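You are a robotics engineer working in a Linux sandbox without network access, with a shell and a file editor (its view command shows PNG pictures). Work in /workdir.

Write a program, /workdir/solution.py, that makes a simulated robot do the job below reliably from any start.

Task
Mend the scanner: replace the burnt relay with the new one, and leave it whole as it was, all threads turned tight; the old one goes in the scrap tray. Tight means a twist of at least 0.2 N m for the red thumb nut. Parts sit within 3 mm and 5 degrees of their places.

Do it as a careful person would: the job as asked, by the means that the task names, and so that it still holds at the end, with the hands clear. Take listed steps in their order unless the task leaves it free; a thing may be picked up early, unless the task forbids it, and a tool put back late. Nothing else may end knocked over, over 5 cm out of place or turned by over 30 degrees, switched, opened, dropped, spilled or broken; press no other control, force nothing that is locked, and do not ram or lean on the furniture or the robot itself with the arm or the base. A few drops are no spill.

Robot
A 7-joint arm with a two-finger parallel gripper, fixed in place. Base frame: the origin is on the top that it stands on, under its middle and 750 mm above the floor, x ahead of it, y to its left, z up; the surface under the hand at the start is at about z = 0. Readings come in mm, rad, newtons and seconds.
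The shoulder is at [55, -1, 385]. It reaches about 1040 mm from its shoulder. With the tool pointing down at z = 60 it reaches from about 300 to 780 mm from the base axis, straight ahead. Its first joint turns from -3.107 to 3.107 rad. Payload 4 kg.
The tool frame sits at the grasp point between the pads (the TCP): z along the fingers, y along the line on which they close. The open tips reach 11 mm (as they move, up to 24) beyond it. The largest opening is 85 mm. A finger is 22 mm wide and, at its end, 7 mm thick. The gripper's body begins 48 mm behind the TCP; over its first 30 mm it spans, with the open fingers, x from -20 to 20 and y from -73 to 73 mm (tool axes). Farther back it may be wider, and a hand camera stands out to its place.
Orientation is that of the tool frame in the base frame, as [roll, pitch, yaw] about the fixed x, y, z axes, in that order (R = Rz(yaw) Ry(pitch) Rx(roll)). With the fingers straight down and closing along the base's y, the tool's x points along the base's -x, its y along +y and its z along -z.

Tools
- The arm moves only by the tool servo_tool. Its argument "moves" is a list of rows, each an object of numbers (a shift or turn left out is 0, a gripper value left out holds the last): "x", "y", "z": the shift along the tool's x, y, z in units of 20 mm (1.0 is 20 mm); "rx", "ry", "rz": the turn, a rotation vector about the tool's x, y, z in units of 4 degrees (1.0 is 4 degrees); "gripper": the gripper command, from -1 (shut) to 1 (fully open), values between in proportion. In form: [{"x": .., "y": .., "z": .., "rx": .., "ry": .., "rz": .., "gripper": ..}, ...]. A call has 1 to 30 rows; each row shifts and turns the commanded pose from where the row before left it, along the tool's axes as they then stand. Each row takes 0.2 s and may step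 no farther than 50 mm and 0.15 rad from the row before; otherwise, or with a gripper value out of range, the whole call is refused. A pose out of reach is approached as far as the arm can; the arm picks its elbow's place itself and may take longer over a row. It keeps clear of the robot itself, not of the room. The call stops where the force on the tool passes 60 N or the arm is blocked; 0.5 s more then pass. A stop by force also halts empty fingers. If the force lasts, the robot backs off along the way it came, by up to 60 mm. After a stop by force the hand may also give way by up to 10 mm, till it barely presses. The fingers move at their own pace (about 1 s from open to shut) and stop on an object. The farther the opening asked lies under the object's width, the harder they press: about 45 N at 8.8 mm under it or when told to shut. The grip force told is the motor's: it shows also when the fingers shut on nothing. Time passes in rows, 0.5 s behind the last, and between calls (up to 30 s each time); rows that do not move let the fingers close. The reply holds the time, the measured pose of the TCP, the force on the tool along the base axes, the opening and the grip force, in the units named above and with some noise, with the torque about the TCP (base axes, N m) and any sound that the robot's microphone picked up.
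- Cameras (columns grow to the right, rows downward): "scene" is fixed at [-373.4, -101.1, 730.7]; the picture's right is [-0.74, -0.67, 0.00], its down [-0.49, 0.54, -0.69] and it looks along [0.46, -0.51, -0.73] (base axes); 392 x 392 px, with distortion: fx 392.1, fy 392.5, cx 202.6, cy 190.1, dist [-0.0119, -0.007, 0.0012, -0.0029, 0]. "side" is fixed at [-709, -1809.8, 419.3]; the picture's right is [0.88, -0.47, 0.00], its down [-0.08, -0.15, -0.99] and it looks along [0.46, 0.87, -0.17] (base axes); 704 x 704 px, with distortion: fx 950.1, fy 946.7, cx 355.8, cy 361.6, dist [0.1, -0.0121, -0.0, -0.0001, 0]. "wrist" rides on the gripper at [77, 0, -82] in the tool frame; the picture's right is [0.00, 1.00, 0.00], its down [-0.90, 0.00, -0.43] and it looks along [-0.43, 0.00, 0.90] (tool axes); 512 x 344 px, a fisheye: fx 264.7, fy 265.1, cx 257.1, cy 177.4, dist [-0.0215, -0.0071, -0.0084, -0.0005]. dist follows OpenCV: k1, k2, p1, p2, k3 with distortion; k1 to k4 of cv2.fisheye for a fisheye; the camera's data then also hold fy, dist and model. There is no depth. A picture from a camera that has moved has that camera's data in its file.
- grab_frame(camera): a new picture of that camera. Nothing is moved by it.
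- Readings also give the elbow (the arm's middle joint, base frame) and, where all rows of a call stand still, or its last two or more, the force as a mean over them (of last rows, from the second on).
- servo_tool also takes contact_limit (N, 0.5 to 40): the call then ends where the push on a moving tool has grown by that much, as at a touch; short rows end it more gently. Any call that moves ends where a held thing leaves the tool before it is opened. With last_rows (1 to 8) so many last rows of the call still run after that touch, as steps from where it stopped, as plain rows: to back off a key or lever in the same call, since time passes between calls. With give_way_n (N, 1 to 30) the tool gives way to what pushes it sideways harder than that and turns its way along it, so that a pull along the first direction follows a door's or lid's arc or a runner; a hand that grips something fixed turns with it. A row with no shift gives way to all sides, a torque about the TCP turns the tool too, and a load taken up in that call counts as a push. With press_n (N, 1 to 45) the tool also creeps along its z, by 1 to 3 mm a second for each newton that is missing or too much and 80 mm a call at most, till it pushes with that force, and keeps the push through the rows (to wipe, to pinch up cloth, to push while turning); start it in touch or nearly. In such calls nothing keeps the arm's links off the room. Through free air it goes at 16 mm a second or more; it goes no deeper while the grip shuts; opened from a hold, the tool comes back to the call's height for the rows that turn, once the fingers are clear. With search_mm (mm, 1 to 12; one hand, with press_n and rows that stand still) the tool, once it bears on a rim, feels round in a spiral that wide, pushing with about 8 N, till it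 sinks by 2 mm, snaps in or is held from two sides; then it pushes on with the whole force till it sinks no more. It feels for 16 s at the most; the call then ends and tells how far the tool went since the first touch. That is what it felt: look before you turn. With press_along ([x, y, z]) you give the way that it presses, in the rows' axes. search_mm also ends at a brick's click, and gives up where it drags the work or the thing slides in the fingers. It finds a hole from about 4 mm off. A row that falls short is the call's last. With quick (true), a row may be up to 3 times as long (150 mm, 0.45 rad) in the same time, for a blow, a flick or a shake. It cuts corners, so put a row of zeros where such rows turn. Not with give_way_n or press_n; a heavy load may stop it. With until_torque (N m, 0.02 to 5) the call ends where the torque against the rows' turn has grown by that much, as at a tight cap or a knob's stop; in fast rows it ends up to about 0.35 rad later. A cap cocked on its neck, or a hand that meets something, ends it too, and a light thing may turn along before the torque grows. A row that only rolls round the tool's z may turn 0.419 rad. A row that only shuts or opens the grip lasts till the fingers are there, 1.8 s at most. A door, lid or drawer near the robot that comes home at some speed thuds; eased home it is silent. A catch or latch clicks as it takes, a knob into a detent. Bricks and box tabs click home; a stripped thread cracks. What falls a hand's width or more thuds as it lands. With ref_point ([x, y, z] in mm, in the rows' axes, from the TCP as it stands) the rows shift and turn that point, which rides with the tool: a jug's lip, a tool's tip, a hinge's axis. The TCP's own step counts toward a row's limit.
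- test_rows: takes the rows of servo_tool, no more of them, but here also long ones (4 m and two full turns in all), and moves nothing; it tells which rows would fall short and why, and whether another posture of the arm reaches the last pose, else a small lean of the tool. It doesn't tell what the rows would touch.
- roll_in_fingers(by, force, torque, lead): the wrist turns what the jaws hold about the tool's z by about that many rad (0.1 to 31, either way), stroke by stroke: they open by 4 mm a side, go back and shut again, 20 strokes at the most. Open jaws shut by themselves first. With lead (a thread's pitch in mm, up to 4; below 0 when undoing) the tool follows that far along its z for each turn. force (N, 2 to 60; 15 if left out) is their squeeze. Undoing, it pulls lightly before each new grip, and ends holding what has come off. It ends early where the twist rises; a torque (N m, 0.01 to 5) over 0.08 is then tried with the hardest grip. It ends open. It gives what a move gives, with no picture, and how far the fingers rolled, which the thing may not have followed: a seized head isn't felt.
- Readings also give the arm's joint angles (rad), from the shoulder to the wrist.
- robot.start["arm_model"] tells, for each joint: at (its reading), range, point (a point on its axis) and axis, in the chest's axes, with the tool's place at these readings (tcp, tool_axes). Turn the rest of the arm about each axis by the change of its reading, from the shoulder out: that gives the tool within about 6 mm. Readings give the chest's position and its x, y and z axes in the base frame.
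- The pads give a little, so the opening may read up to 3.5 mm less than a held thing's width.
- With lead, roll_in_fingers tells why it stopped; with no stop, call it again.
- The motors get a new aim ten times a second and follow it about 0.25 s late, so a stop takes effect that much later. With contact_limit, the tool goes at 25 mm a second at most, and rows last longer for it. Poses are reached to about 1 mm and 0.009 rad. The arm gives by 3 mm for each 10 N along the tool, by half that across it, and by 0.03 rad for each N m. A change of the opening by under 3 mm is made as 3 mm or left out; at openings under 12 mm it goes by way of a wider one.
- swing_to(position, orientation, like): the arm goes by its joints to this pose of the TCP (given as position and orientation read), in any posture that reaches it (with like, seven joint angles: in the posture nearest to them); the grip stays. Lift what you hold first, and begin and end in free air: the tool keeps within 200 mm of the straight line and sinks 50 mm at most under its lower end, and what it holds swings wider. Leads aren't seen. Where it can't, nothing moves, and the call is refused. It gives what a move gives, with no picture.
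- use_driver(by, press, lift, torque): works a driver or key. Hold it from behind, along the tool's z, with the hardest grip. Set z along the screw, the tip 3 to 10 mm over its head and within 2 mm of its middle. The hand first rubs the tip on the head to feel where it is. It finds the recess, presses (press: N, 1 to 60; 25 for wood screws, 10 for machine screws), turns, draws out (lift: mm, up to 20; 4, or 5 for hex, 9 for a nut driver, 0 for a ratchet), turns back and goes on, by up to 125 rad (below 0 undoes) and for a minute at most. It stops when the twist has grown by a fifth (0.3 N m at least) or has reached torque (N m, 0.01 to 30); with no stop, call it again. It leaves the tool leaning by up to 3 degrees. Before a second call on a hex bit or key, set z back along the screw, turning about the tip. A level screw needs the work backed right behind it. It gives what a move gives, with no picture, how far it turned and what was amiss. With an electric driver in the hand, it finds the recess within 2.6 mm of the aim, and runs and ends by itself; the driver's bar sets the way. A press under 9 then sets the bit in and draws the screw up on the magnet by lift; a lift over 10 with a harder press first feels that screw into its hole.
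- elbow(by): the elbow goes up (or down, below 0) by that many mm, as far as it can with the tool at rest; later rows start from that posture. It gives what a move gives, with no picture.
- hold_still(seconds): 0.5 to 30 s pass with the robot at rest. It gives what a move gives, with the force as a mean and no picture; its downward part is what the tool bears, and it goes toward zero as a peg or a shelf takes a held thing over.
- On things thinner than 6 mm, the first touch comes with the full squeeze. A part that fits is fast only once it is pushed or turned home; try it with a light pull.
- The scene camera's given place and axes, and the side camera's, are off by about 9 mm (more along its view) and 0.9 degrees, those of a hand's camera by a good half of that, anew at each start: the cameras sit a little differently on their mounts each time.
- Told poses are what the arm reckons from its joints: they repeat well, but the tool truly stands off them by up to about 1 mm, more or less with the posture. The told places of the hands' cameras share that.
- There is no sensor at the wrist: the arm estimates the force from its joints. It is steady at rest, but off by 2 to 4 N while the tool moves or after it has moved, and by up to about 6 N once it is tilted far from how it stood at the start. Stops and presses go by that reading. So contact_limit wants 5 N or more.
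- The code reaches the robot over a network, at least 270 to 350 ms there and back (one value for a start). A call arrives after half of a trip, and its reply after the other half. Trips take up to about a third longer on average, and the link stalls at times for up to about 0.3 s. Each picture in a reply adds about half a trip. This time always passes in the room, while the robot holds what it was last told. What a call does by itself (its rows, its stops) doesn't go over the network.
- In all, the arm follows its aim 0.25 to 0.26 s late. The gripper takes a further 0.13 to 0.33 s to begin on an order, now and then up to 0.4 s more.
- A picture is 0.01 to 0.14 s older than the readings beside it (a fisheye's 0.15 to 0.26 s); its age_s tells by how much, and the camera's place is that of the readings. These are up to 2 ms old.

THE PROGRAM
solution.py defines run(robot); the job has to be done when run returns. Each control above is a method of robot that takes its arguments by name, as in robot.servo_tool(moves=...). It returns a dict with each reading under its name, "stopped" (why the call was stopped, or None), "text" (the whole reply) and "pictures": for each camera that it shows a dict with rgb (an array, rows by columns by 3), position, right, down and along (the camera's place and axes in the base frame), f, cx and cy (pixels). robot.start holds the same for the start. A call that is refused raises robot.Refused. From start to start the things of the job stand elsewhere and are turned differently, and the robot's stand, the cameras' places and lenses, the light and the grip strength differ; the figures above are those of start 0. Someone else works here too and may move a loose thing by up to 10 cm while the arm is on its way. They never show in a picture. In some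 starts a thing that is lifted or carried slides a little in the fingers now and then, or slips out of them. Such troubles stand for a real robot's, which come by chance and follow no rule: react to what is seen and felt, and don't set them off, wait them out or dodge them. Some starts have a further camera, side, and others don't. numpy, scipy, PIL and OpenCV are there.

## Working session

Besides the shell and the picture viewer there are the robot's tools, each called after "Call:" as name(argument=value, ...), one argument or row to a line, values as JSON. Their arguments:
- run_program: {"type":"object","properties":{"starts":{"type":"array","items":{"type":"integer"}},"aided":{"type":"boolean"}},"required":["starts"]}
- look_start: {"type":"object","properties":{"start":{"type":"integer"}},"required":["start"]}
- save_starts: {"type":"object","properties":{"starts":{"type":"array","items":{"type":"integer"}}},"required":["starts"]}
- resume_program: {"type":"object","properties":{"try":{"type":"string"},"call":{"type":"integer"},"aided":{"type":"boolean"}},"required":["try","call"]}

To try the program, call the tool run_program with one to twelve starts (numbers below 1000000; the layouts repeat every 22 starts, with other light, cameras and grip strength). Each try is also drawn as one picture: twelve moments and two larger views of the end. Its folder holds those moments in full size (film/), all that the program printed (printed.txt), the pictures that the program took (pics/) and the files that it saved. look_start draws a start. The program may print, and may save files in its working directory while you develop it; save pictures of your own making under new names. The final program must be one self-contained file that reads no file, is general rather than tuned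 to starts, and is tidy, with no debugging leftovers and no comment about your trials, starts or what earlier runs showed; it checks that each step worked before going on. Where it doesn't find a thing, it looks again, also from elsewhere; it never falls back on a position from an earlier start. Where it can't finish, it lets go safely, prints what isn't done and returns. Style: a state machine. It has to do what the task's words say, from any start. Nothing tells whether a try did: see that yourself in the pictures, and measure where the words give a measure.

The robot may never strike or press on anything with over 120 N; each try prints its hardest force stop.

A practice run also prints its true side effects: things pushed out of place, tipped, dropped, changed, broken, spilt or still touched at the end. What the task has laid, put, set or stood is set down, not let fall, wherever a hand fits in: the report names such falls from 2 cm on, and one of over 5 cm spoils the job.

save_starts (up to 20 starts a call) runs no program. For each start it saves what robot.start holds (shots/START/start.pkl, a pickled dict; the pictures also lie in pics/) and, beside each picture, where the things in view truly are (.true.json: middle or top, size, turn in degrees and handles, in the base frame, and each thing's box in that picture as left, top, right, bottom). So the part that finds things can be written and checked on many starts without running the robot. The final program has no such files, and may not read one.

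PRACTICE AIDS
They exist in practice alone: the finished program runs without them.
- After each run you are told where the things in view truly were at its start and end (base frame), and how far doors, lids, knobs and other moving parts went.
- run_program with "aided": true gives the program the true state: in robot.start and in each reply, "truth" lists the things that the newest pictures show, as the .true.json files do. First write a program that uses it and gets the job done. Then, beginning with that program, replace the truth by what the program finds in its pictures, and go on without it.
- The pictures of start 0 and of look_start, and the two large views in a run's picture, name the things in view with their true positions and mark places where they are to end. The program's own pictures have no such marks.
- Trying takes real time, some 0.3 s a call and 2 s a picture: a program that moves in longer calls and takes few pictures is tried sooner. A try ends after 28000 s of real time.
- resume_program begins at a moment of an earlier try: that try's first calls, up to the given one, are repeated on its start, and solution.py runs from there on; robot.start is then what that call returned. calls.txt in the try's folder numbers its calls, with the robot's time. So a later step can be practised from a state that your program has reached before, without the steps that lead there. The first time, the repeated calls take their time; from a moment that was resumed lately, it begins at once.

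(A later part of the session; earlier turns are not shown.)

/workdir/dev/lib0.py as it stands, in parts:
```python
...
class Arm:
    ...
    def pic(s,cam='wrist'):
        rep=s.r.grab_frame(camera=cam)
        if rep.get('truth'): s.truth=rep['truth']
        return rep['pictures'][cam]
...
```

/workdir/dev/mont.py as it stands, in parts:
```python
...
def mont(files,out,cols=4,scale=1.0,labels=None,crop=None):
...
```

View /tmp/a.png

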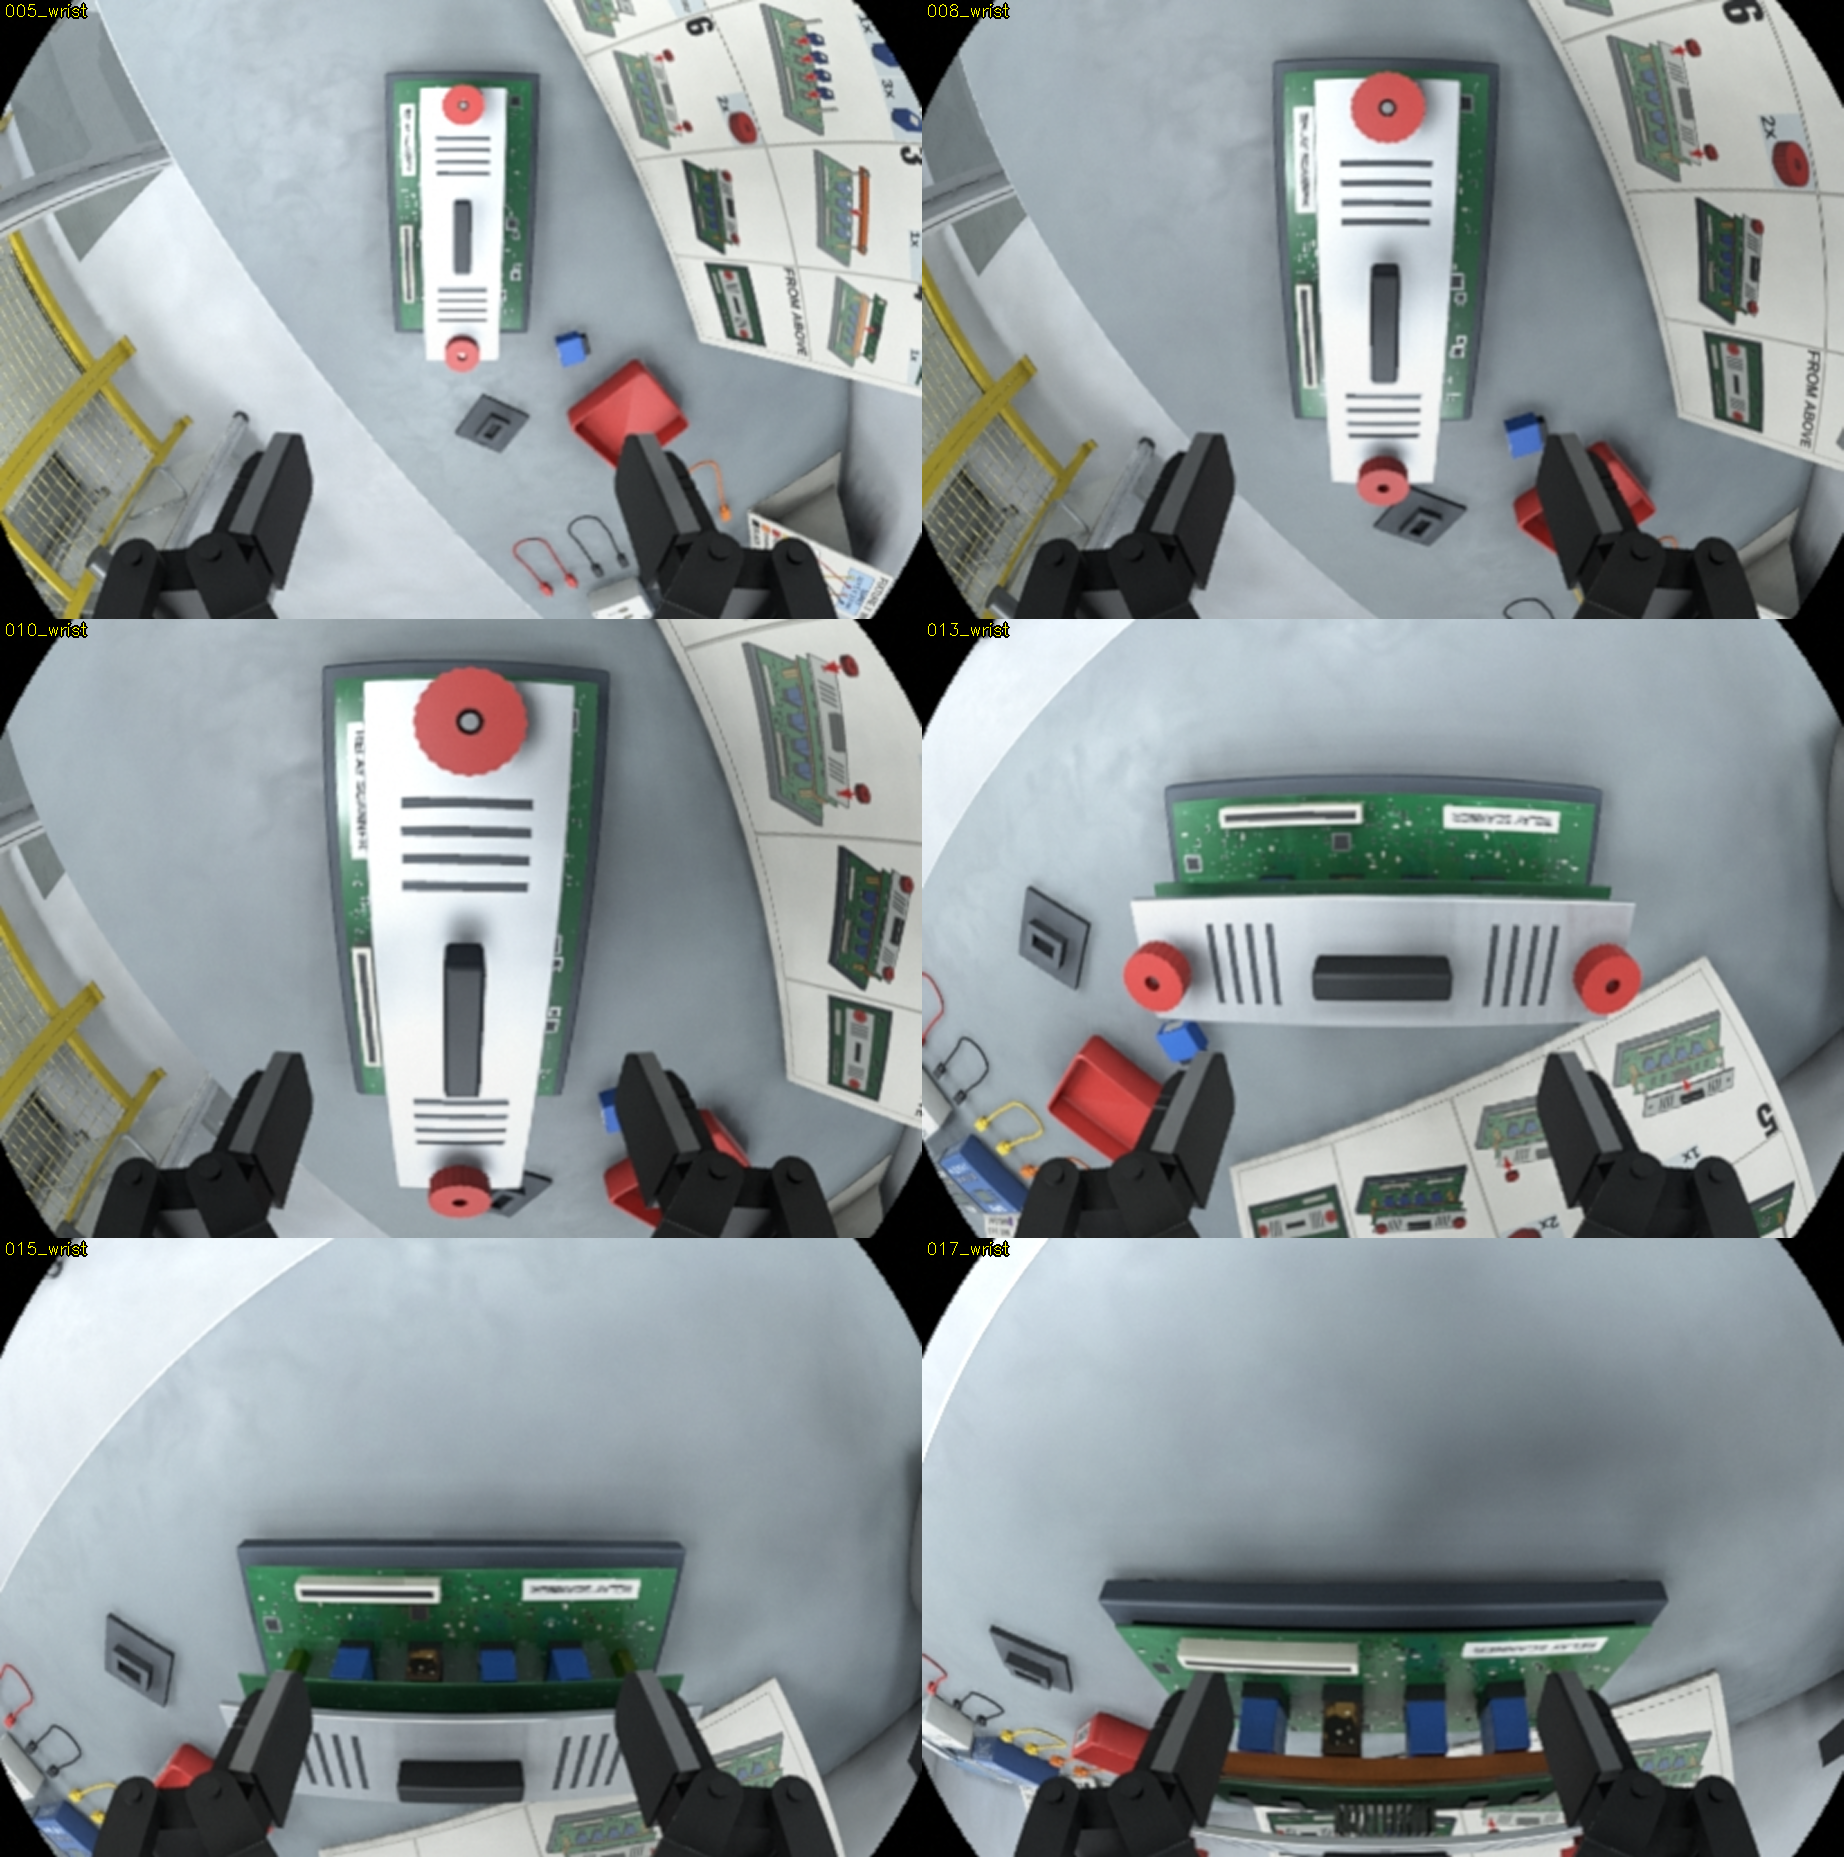

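View /tmp/b.png

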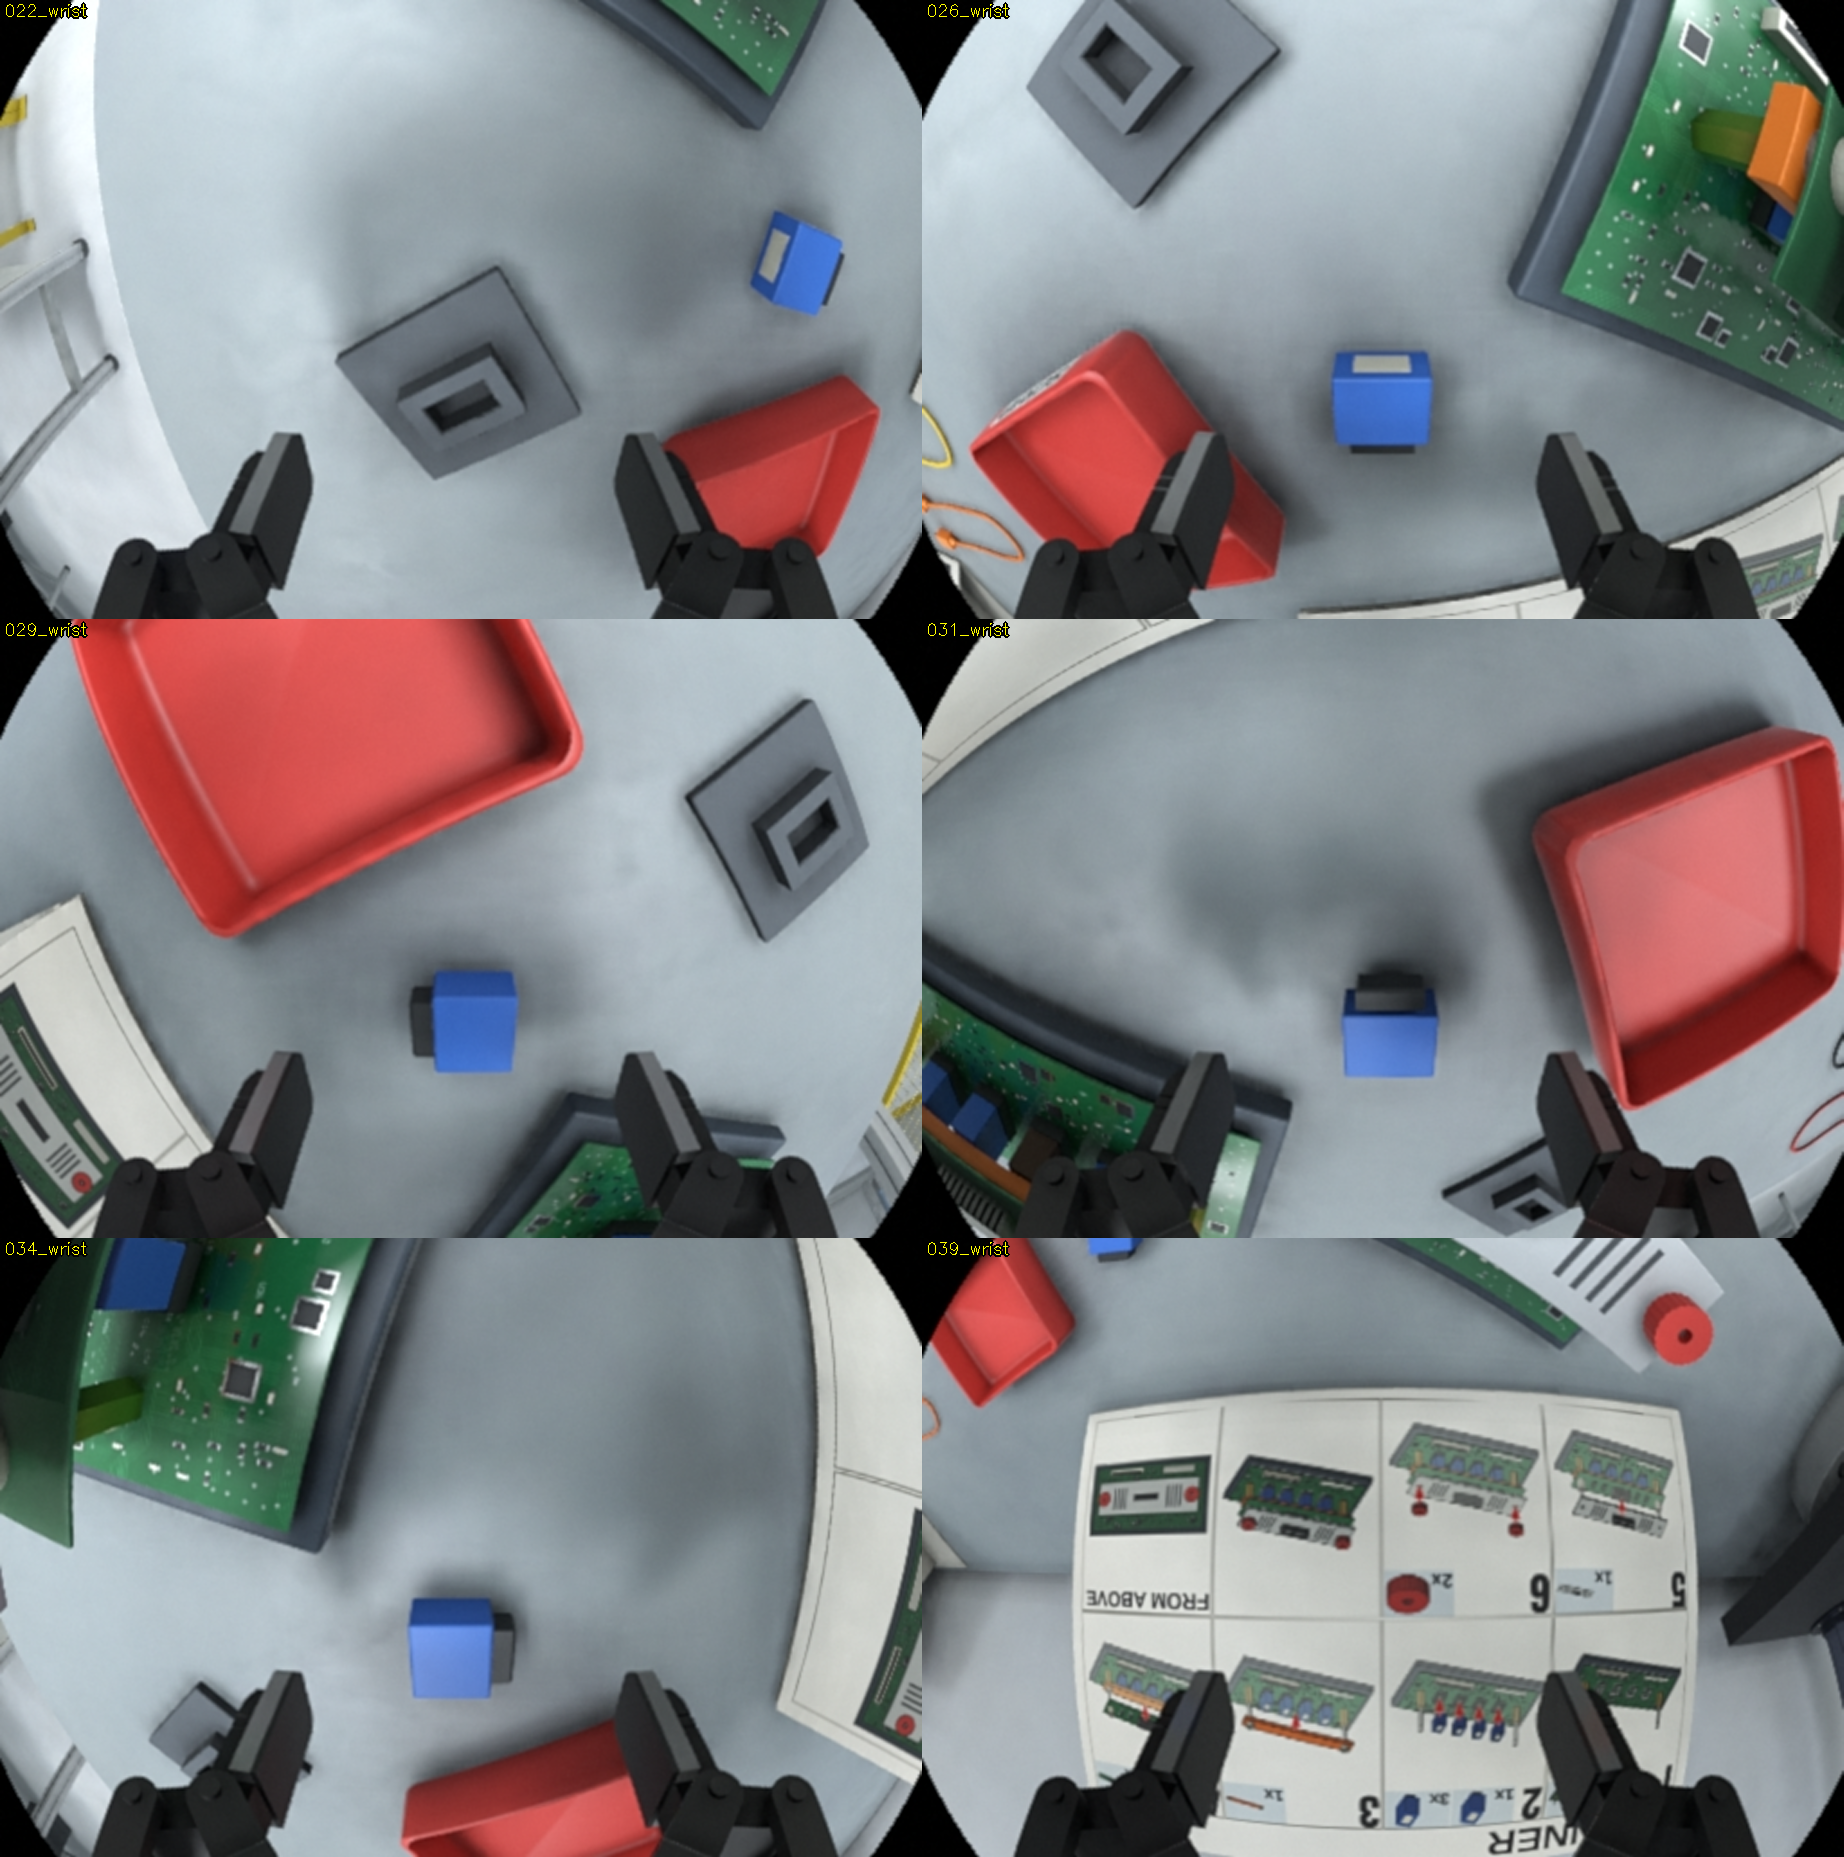

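```bash
cd /workdir; cat > dev/cam.py <<'E'
import numpy as np, cv2, json, pickle, glob
def project(pic,P):
    P=np.asarray(P,float); sh=P.shape[:-1]
    M=np.stack([pic['right'],pic['down'],pic['along']]); q=(P.reshape(-1,3)-pic['position'])@M.T
    d=np.asarray(pic['dist'],float)
    if pic['model']=='fisheye':
        r=np.hypot(q[:,0],q[:,1])+1e-9; t=np.arctan2(r,q[:,2]); t2=t*t
        k=t*(1+t2*(d[0]+t2*(d[1]+t2*(d[2]+t2*d[3]))))/r; x=q[:,0]*k;y=q[:,1]*k
        bad=t>1.3
    else:
        a=q[:,0]/q[:,2];b=q[:,1]/q[:,2];r2=a*a+b*b;k=1+r2*(d[0]+r2*(d[1]+r2*d[4]))
        x=a*k+2*d[2]*a*b+d[3]*(r2+2*a*a);y=b*k+d[2]*(r2+2*b*b)+2*d[3]*a*b
        bad=(q[:,2]<=0)|(r2>1.5)
    uv=np.stack([x*pic['f']+pic['cx'],y*pic['fy']+pic['cy']],1); uv[bad]=-1000
    return uv.reshape(*sh,2)
def load(path):
    p=json.load(open(path+'.json'))
    for k in ('position','right','down','along','dist'): p[k]=np.array(p[k],float)
    p['rgb']=cv2.imread(path+'.png')[:,:,::-1].copy(); return p
def ortho(pic,c,yaw,w,h,res,z=0):
    a=np.radians(yaw); ex=np.array([np.cos(a),np.sin(a),0]); ey=np.array([-np.sin(a),np.cos(a),0])
    xs=np.arange(-w/2,w/2,res); ys=np.arange(h/2,-h/2,-res)
    P=np.array([c[0],c[1],z])+xs[None,:,None]*ex+ys[:,None,None]*ey
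    uv=project(pic,P).astype(np.float32)
    return cv2.remap(pic['rgb'],uv[...,0],uv[...,1],cv2.INTER_CUBIC)
def truth(s):
    th={}
    for f in glob.glob(f'/workdir/shots/{s}/pics/*.true.json'):
        for t in json.load(open(f))['things']:
            if 'centre' in t or t['name'] not in th: th[t['name']]=t
    return th
E
cd dev; cat > /tmp/o.py <<'E'
import sys; sys.path.insert(0,'/workdir/dev')
from cam import *; from mont import mont
ims=[]
for s in range(22):
    th=truth(s); t2=truth(s+22) if s+22<40 else {}
    lf=th.get('scanner leaflet')
    sc=th['relay scanner']
    by={5:0,11:45,14:45,16:90,18:45,21:0}.get(s) if lf is None else round(lf['yaw']/45)*45
    p=load(f'/workdir/shots/{s}/pics/000_scene')
    a=np.radians(by); c=np.array([60+500*np.cos(a)+100*np.sin(a),500*np.sin(a)-100*np.cos(a)])
    im=ortho(p,c,by,1100,900,2.8)[:,:,::-1].copy()
    o=(int((550-500)/2.8),int((450-100)/2.8))
    for r in (300,720): cv2.circle(im,o,int(r/2.8),(0,0,255),1)
    ims.append(im)
mont(ims[:12],'/tmp/a.png',4,1,list(range(12)));mont(ims[12:],'/tmp/b.png',4,1,list(range(12,22)))
E
python3 /tmp/o.py
```

```text
(no output)
```

View /tmp/a.png

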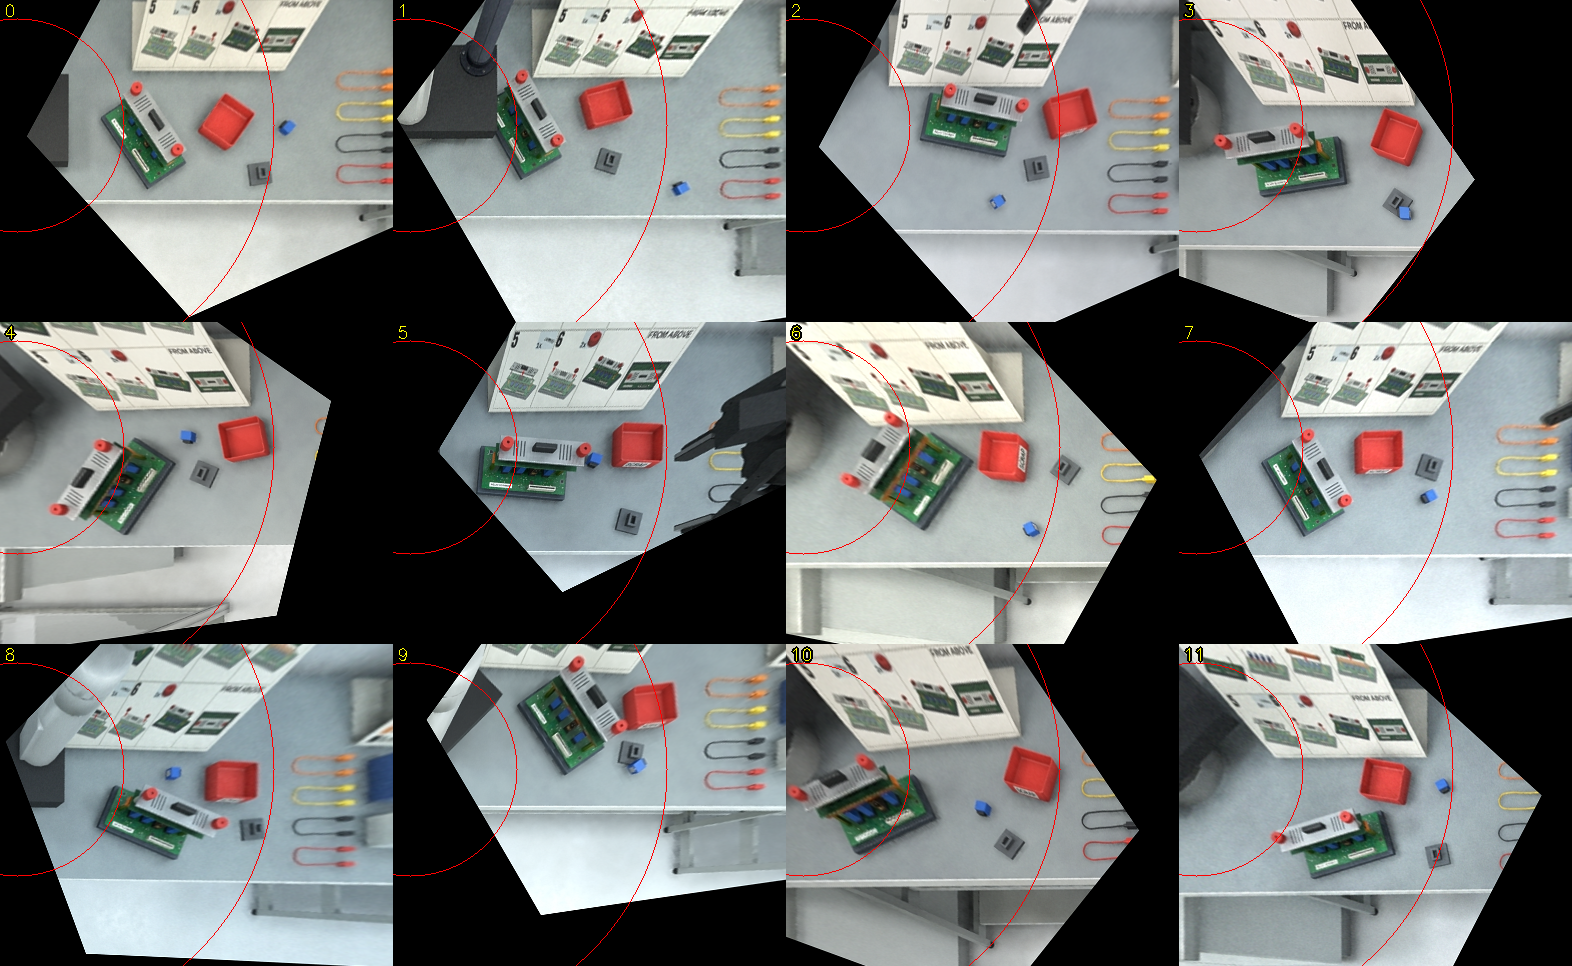

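View /tmp/b.png

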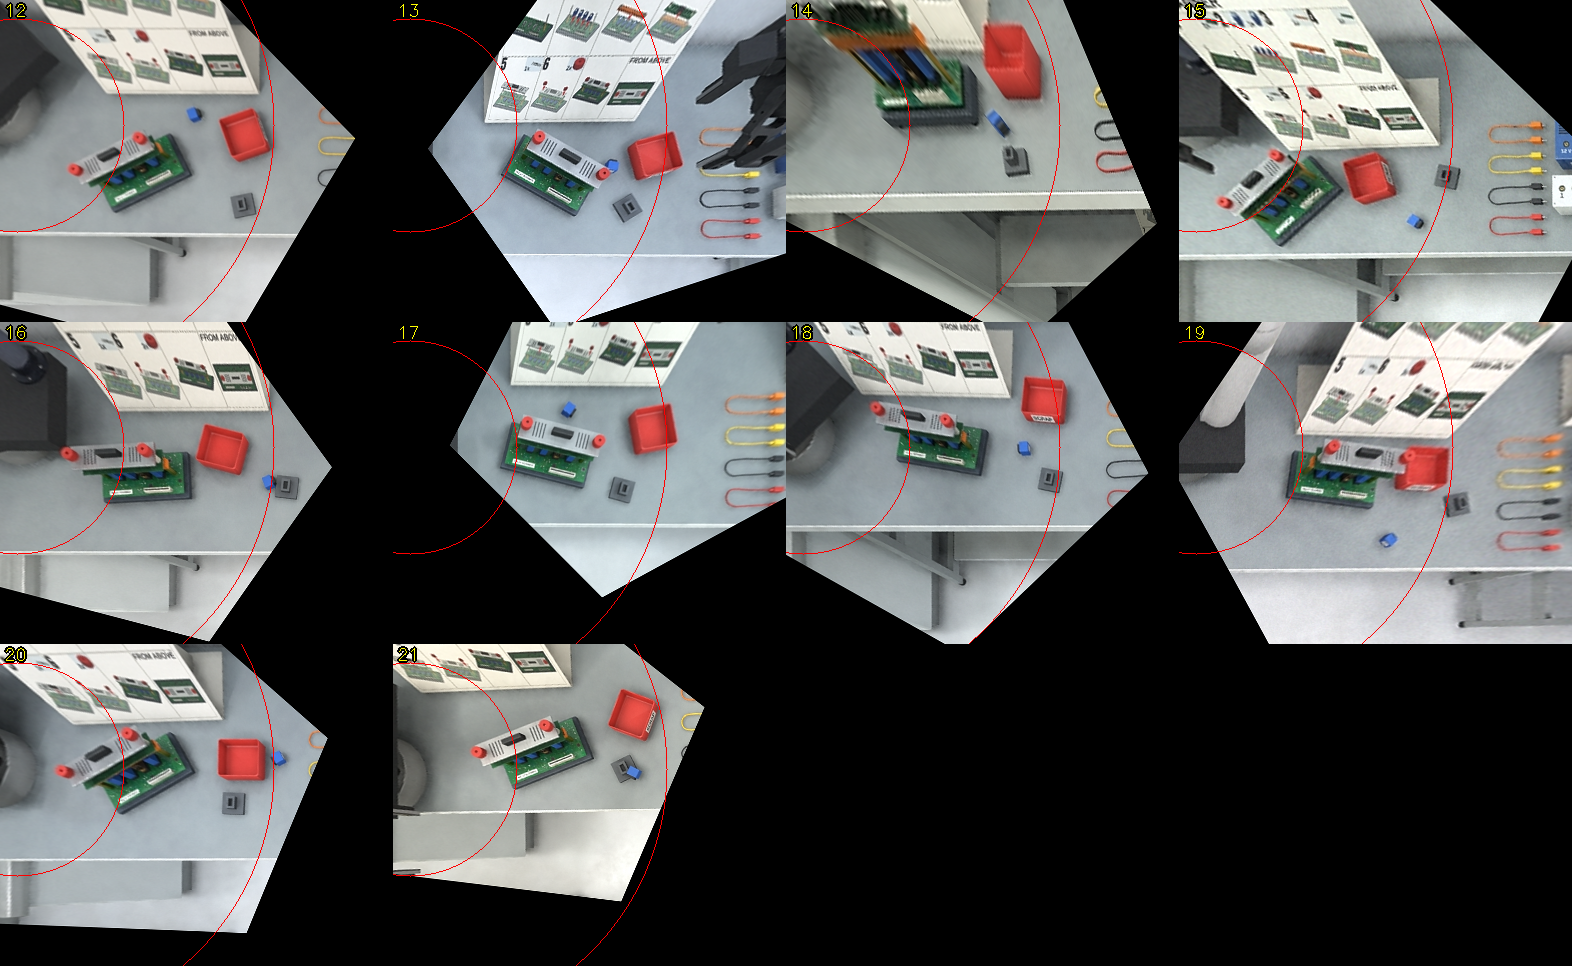

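```bash
cd /workdir; cat > dev/lib1.py <<'E'
import numpy as np, cv2, pickle, json
from scipy.spatial.transform import Rotation as Rot
np.set_printoptions(precision=2,suppress=True,linewidth=160)
def Rof(r): return Rot.from_euler('xyz',r['orientation']).as_matrix()
def down(yaw,tilt=0.0):
    """tool x points along heading yaw (deg); tilt>0 swings the fingers toward tool +x"""
    a=np.radians(yaw); x=np.array([np.cos(a),np.sin(a),0]); z=np.array([0,0,-1.]); y=np.cross(z,x)
    return np.stack([x,y,z],1)@Rot.from_rotvec([0,np.radians(tilt),0]).as_matrix()
def hv(yaw): return np.array([np.cos(np.radians(yaw)),np.sin(np.radians(yaw)),0])
Z=np.array([0,0,1.])
SKIP=('time','position','orientation','wrist_force','torque','opening','grip_force','joint angles','elbow','chest','joints allow')
class Arm:
    def __init__(s,robot):
        s.r=robot; s.truth=[]; s.upd(robot.start); s.sync()
    def sync(s): s.cp=s.p.copy(); s.cR=s.R.copy()
    def upd(s,rep):
        s.last=rep
        if 'position' in rep:
            s.p=np.array(rep['position'],float); s.R=Rof(rep)
        if rep.get('truth'): s.truth=rep['truth']
        return rep
    def rows(s,p,R,step=40,ang=0.13,grip=None):
        p0=s.cp; R0=s.cR
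        rv=Rot.from_matrix(R0.T@R).as_rotvec(); d=np.array(p)-p0
        n=max(1,int(np.ceil(max(np.linalg.norm(d)/step,np.linalg.norm(rv)/ang))))
        out=[]
        for i in range(n):
            Ri=R0@Rot.from_rotvec(rv*i/n).as_matrix()
            t=Ri.T@d/n/20; w=rv/n/np.radians(4)
            row=dict(x=t[0],y=t[1],z=t[2],rx=w[0],ry=w[1],rz=w[2])
            if grip is not None: row['gripper']=grip/42.5-1
            out.append({k:float(v) for k,v in row.items()})
        return out
    def show(s,tag):
        r=s.last
        extra=[l for l in r['text'].split('\n') if not l.startswith(SKIP)]
        print(tag,'t',r['time'],'p',s.p,'e',s.p-s.cp,'er(mrad)',np.round(1000*Rot.from_matrix(s.R@s.cR.T).as_rotvec()),'F',r['wrist_force'],'T',r['torque'],'op',r['opening'],'gf',r['grip_force'],'stop',r['stopped'],'q7',r['joint angles'][6],extra)
    def go(s,p,R=None,step=40,grip=None,still=0,**kw):
        R=s.cR if R is None else R
        rows=s.rows(p,R,step,grip=grip)+[{}]*still
        while rows:
            s.upd(s.r.servo_tool(moves=rows[:30],**kw)); rows=rows[30:]
            if s.last['stopped']: break
        s.cp=np.array(p,float); s.cR=R
        s.show('go')
        if s.last['stopped'] or 'press_n' in kw: s.sync()
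        return s.last
    def grip(s,mm):
        s.upd(s.r.servo_tool(moves=[{'gripper':float(np.clip(mm/42.5-1,-1,1))}])); s.show('grip %s'%mm); return s.last
    def roll(s,**kw):
        s.upd(s.r.roll_in_fingers(**kw)); s.show('roll %s'%kw); s.sync(); return s.last
    def pic(s,cam='wrist',tag=''):
        rep=s.r.grab_frame(camera=cam)
        if rep.get('truth'): s.truth=rep['truth']
        print('pic',cam,tag)
        return rep['pictures'][cam]
    def thing(s,name):
        return [x for x in s.truth if x['name']==name and 'centre' in x]
E
cat > dev/e2.py <<'E'
def run(robot):
    a=Arm(robot)
    sc=a.thing('relay scanner')[0]; c=np.array(sc['centre']); yaw=sc['yaw']; c[2]=0
    u=hv(yaw)
    rng=np.random.default_rng(0)
    for k in range(4):
        t=c+Z*200+rng.uniform(-50,50,3)*[1,1,0.5]-hv(yaw+90)*50; R=down(yaw+270+rng.uniform(-60,60))
        a.go(t,R); a.go(t,R); a.go(t,R,still=3)
        for j in range(3):
            a.go(a.cp+(t-a.p),R@a.R.T@a.cR); print('   resid',a.p-t,np.round(1000*Rot.from_matrix(a.R@R.T).as_rotvec()))
    for k in range(6): a.go(a.cp+[0.3,0,0])
    for k in range(6): a.go(a.cp-[0.3,0,0])
    n=c-88*u
    a.go(n+Z*140,down(yaw+180)); a.grip(40); a.pic()
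    a.go(n+Z*112,step=15); a.pic()
    a.grip(22); a.pic()
    a.roll(by=-6.28,force=30,torque=1.0,lead=-1.0); a.pic()
E
cat dev/lib1.py dev/e2.py > solution.py
```

```text
(no output)
```

Call:
run_program(
  starts=[2],
  aided=true,
)

```text
start 2: the program ran to its end; ended at 60 s after 45 calls; force stops 0; side effects: rs cover is still touched; picture: runs/004_start2/film.png
truly, at the start (base frame, mm): relay scanner middle [395.0, 295.0, 54.0], turned 34.0 degrees; orange hold-down bar middle [395.0, 295.0, 63.0], turned 34.0 degrees; driver board middle [395.0, 295.0, 81.0], turned 34.0 degrees; shield plate middle [396.0, 295.0, 101.0], turned 34.0 degrees; blue relay middle [351.0, 265.0, 39.0], turned 34.0 degrees; blue relay middle [380.0, 285.0, 39.0], turned 34.0 degrees; new relay middle [602.0, 211.0, 8.0], turned 76.0 degrees; blue relay middle [440.0, 325.0, 39.0], turned 34.0 degrees; red thumb nut middle [322.0, 246.0, 103.0], turned 34.0 degrees; red thumb nut middle [469.0, 343.0, 103.0], turned 34.0 degrees; burnt relay middle [410.0, 305.0, 39.0], turned 34.0 degrees; scrap tray top [569.0, 505.0, 4.0], turned 60.0 degrees; scanner leaflet middle [248.0, 437.0, 133.0], turned 45.0 degrees
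truly, at the end (base frame, mm): relay scanner middle [395.0, 295.0, 54.0], turned 34.0 degrees; orange hold-down bar middle [395.0, 295.0, 63.0], turned 34.0 degrees; driver board middle [395.0, 295.0, 81.0], turned 34.0 degrees; shield plate middle [395.0, 295.0, 101.0], turned 34.0 degrees; blue relay middle [351.0, 265.0, 39.0], turned 34.0 degrees; blue relay middle [380.0, 285.0, 39.0], turned 34.0 degrees; new relay middle [602.0, 211.0, 8.0], turned 76.0 degrees; blue relay middle [440.0, 325.0, 39.0], turned 34.0 degrees; red thumb nut middle [322.0, 246.0, 103.0], turned 34.0 degrees; red thumb nut middle [469.0, 343.0, 103.0], turned 34.0 degrees; burnt relay middle [410.0, 305.0, 39.0], turned 34.0 degrees; scrap tray top [569.0, 505.0, 4.0], turned 60.0 degrees; scanner leaflet middle [248.0, 437.0, 133.0], turned 45.0 degrees; relay holder middle [612.0, 351.0, 8.0], turned 56.0 degrees; scrap tray middle [569.0, 505.0, 15.0], turned 60.0 degrees
2.] F [-0.2, 0.4, -0.1] T [0.0, -0.19, -0.01] op 85.3 gf 0.1 stop None q7 3.049 []
go t 39.4 p [460.3 206.9 211.3] e [ 11.5   40.47 -11.63] er(mrad) [ 1. -1. 42.] F [-0.1, 0.3, -0.4] T [0.01, -0.14, -0.01] op 85.3 gf 0.0 stop None q7 3.047 []
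go t 40.5 p [460.3 206.9 211.3] e [ 11.8   40.47 -11.63] er(mrad) [ 1. -1. 42.] F [-0.2, 0.4, -0.4] T [0.0, -0.16, 0.0] op 85.3 gf 0.0 stop None q7 3.047 []
go t 41.6 p [460.3 206.9 211.3] e [ 12.1   40.47 -11.63] er(mrad) [ 1. -1. 42.] F [-0.1, 0.4, -0.5] T [-0.02, -0.17, 0.0] op 85.3 gf 0.0 stop None q7 3.047 []
go t 42.8 p [460.3 206.9 211.3] e [ 12.4   40.47 -11.63] er(mrad) [ 1. -1. 42.] F [-0.1, 0.4, -0.4] T [-0.01, -0.15, -0.01] op 85.3 gf 0.0 stop None q7 3.047 []
go t 43.8 p [459.1 206.8 211.3] e [ 11.5   40.37 -11.63] er(mrad) [ 1. -1. 42.] F [-1.0, 0.6, 0.2] T [-0.03, -0.27, -0.01] op 85.3 gf 0.0 stop None q7 3.044 []
go t 45.0 p [459.2 206.8 211.3] e [ 11.9   40.37 -11.63] er(mrad) [ 1. -1. 42.] F [-0.9, 0.6, 0.1] T [-0.04, -0.26, 0.02] op 85.3 gf 0.0 stop None q7 3.046 []
go t 46.1 p [459.2 206.8 211.3] e [ 12.2   40.37 -11.63] er(mrad) [ 1. -1. 42.] F [-0.9, 0.6, 0.2] T [-0.04, -0.27, 0.01] op 85.3 gf 0.0 stop None q7 3.046 []
go t 48.4 p [330.7 281.4 128.4] e [  8.66  35.61 -11.6 ] er(mrad) [ 2. -1. 33.] F [-0.8, 0.4, 0.6] T [0.14, -0.23, 0.04] op 85.3 gf 0.0 stop None q7 1.71 []
grip 40 t 50.3 p [330.9 281.3 128.6] e [  8.86  35.51 -11.4 ] er(mrad) [ 2. -1. 35.] F [-0.9, 0.6, 0.1] T [0.09, -0.25, 0.05] op 40.0 gf 0.0 stop None q7 1.714 ['mean force: [-0.75, 0.59, 0.17]']
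pic wrist 
go t 52.4 p [335.7 276.1 113.2] e [13.66 30.31  1.2 ] er(mrad) [-24. -26.  33.] F [2.1, -15.3, 31.7] T [-0.88, -0.32, -0.15] op 43.5 gf 13.0 stop None q7 1.698 []
pic wrist 
grip 22 t 55.5 p [334.1 279.  118.4] e [12.06 33.21  6.4 ] er(mrad) [-23. -14.  33.] F [-1.6, -0.3, 1.8] T [0.1, -0.22, -0.13] op 22.3 gf 0.4 stop stopped in row 1: the held thing left the tool; the commanded pose is now the measured one q7 1.709 ['mean force: [0.63, -15.2, 39.05]', 'stopped in row 1: the held thing left the tool; the commanded pose is now the measured one']
pic wrist 
roll {'by': -6.28, 'force': 30, 'torque': 1.0, 'lead': -1.0} t 59.0 p [334.3 279.5 118.8] e [12.26 33.71  6.8 ] er(mrad) [-16. -13.  33.] F [-1.3, 0.8, 1.8] T [0.2, -0.26, -0.08] op 0.0 gf 33.9 stop the jaws are shut, and hold nothing q7 1.71 ['mean force: [-1.34, 0.62, 1.96]', 'fingers rolled: 0.0', 'strokes: 0', 'stopped: the jaws are shut, and hold nothing']
pic wrist
```

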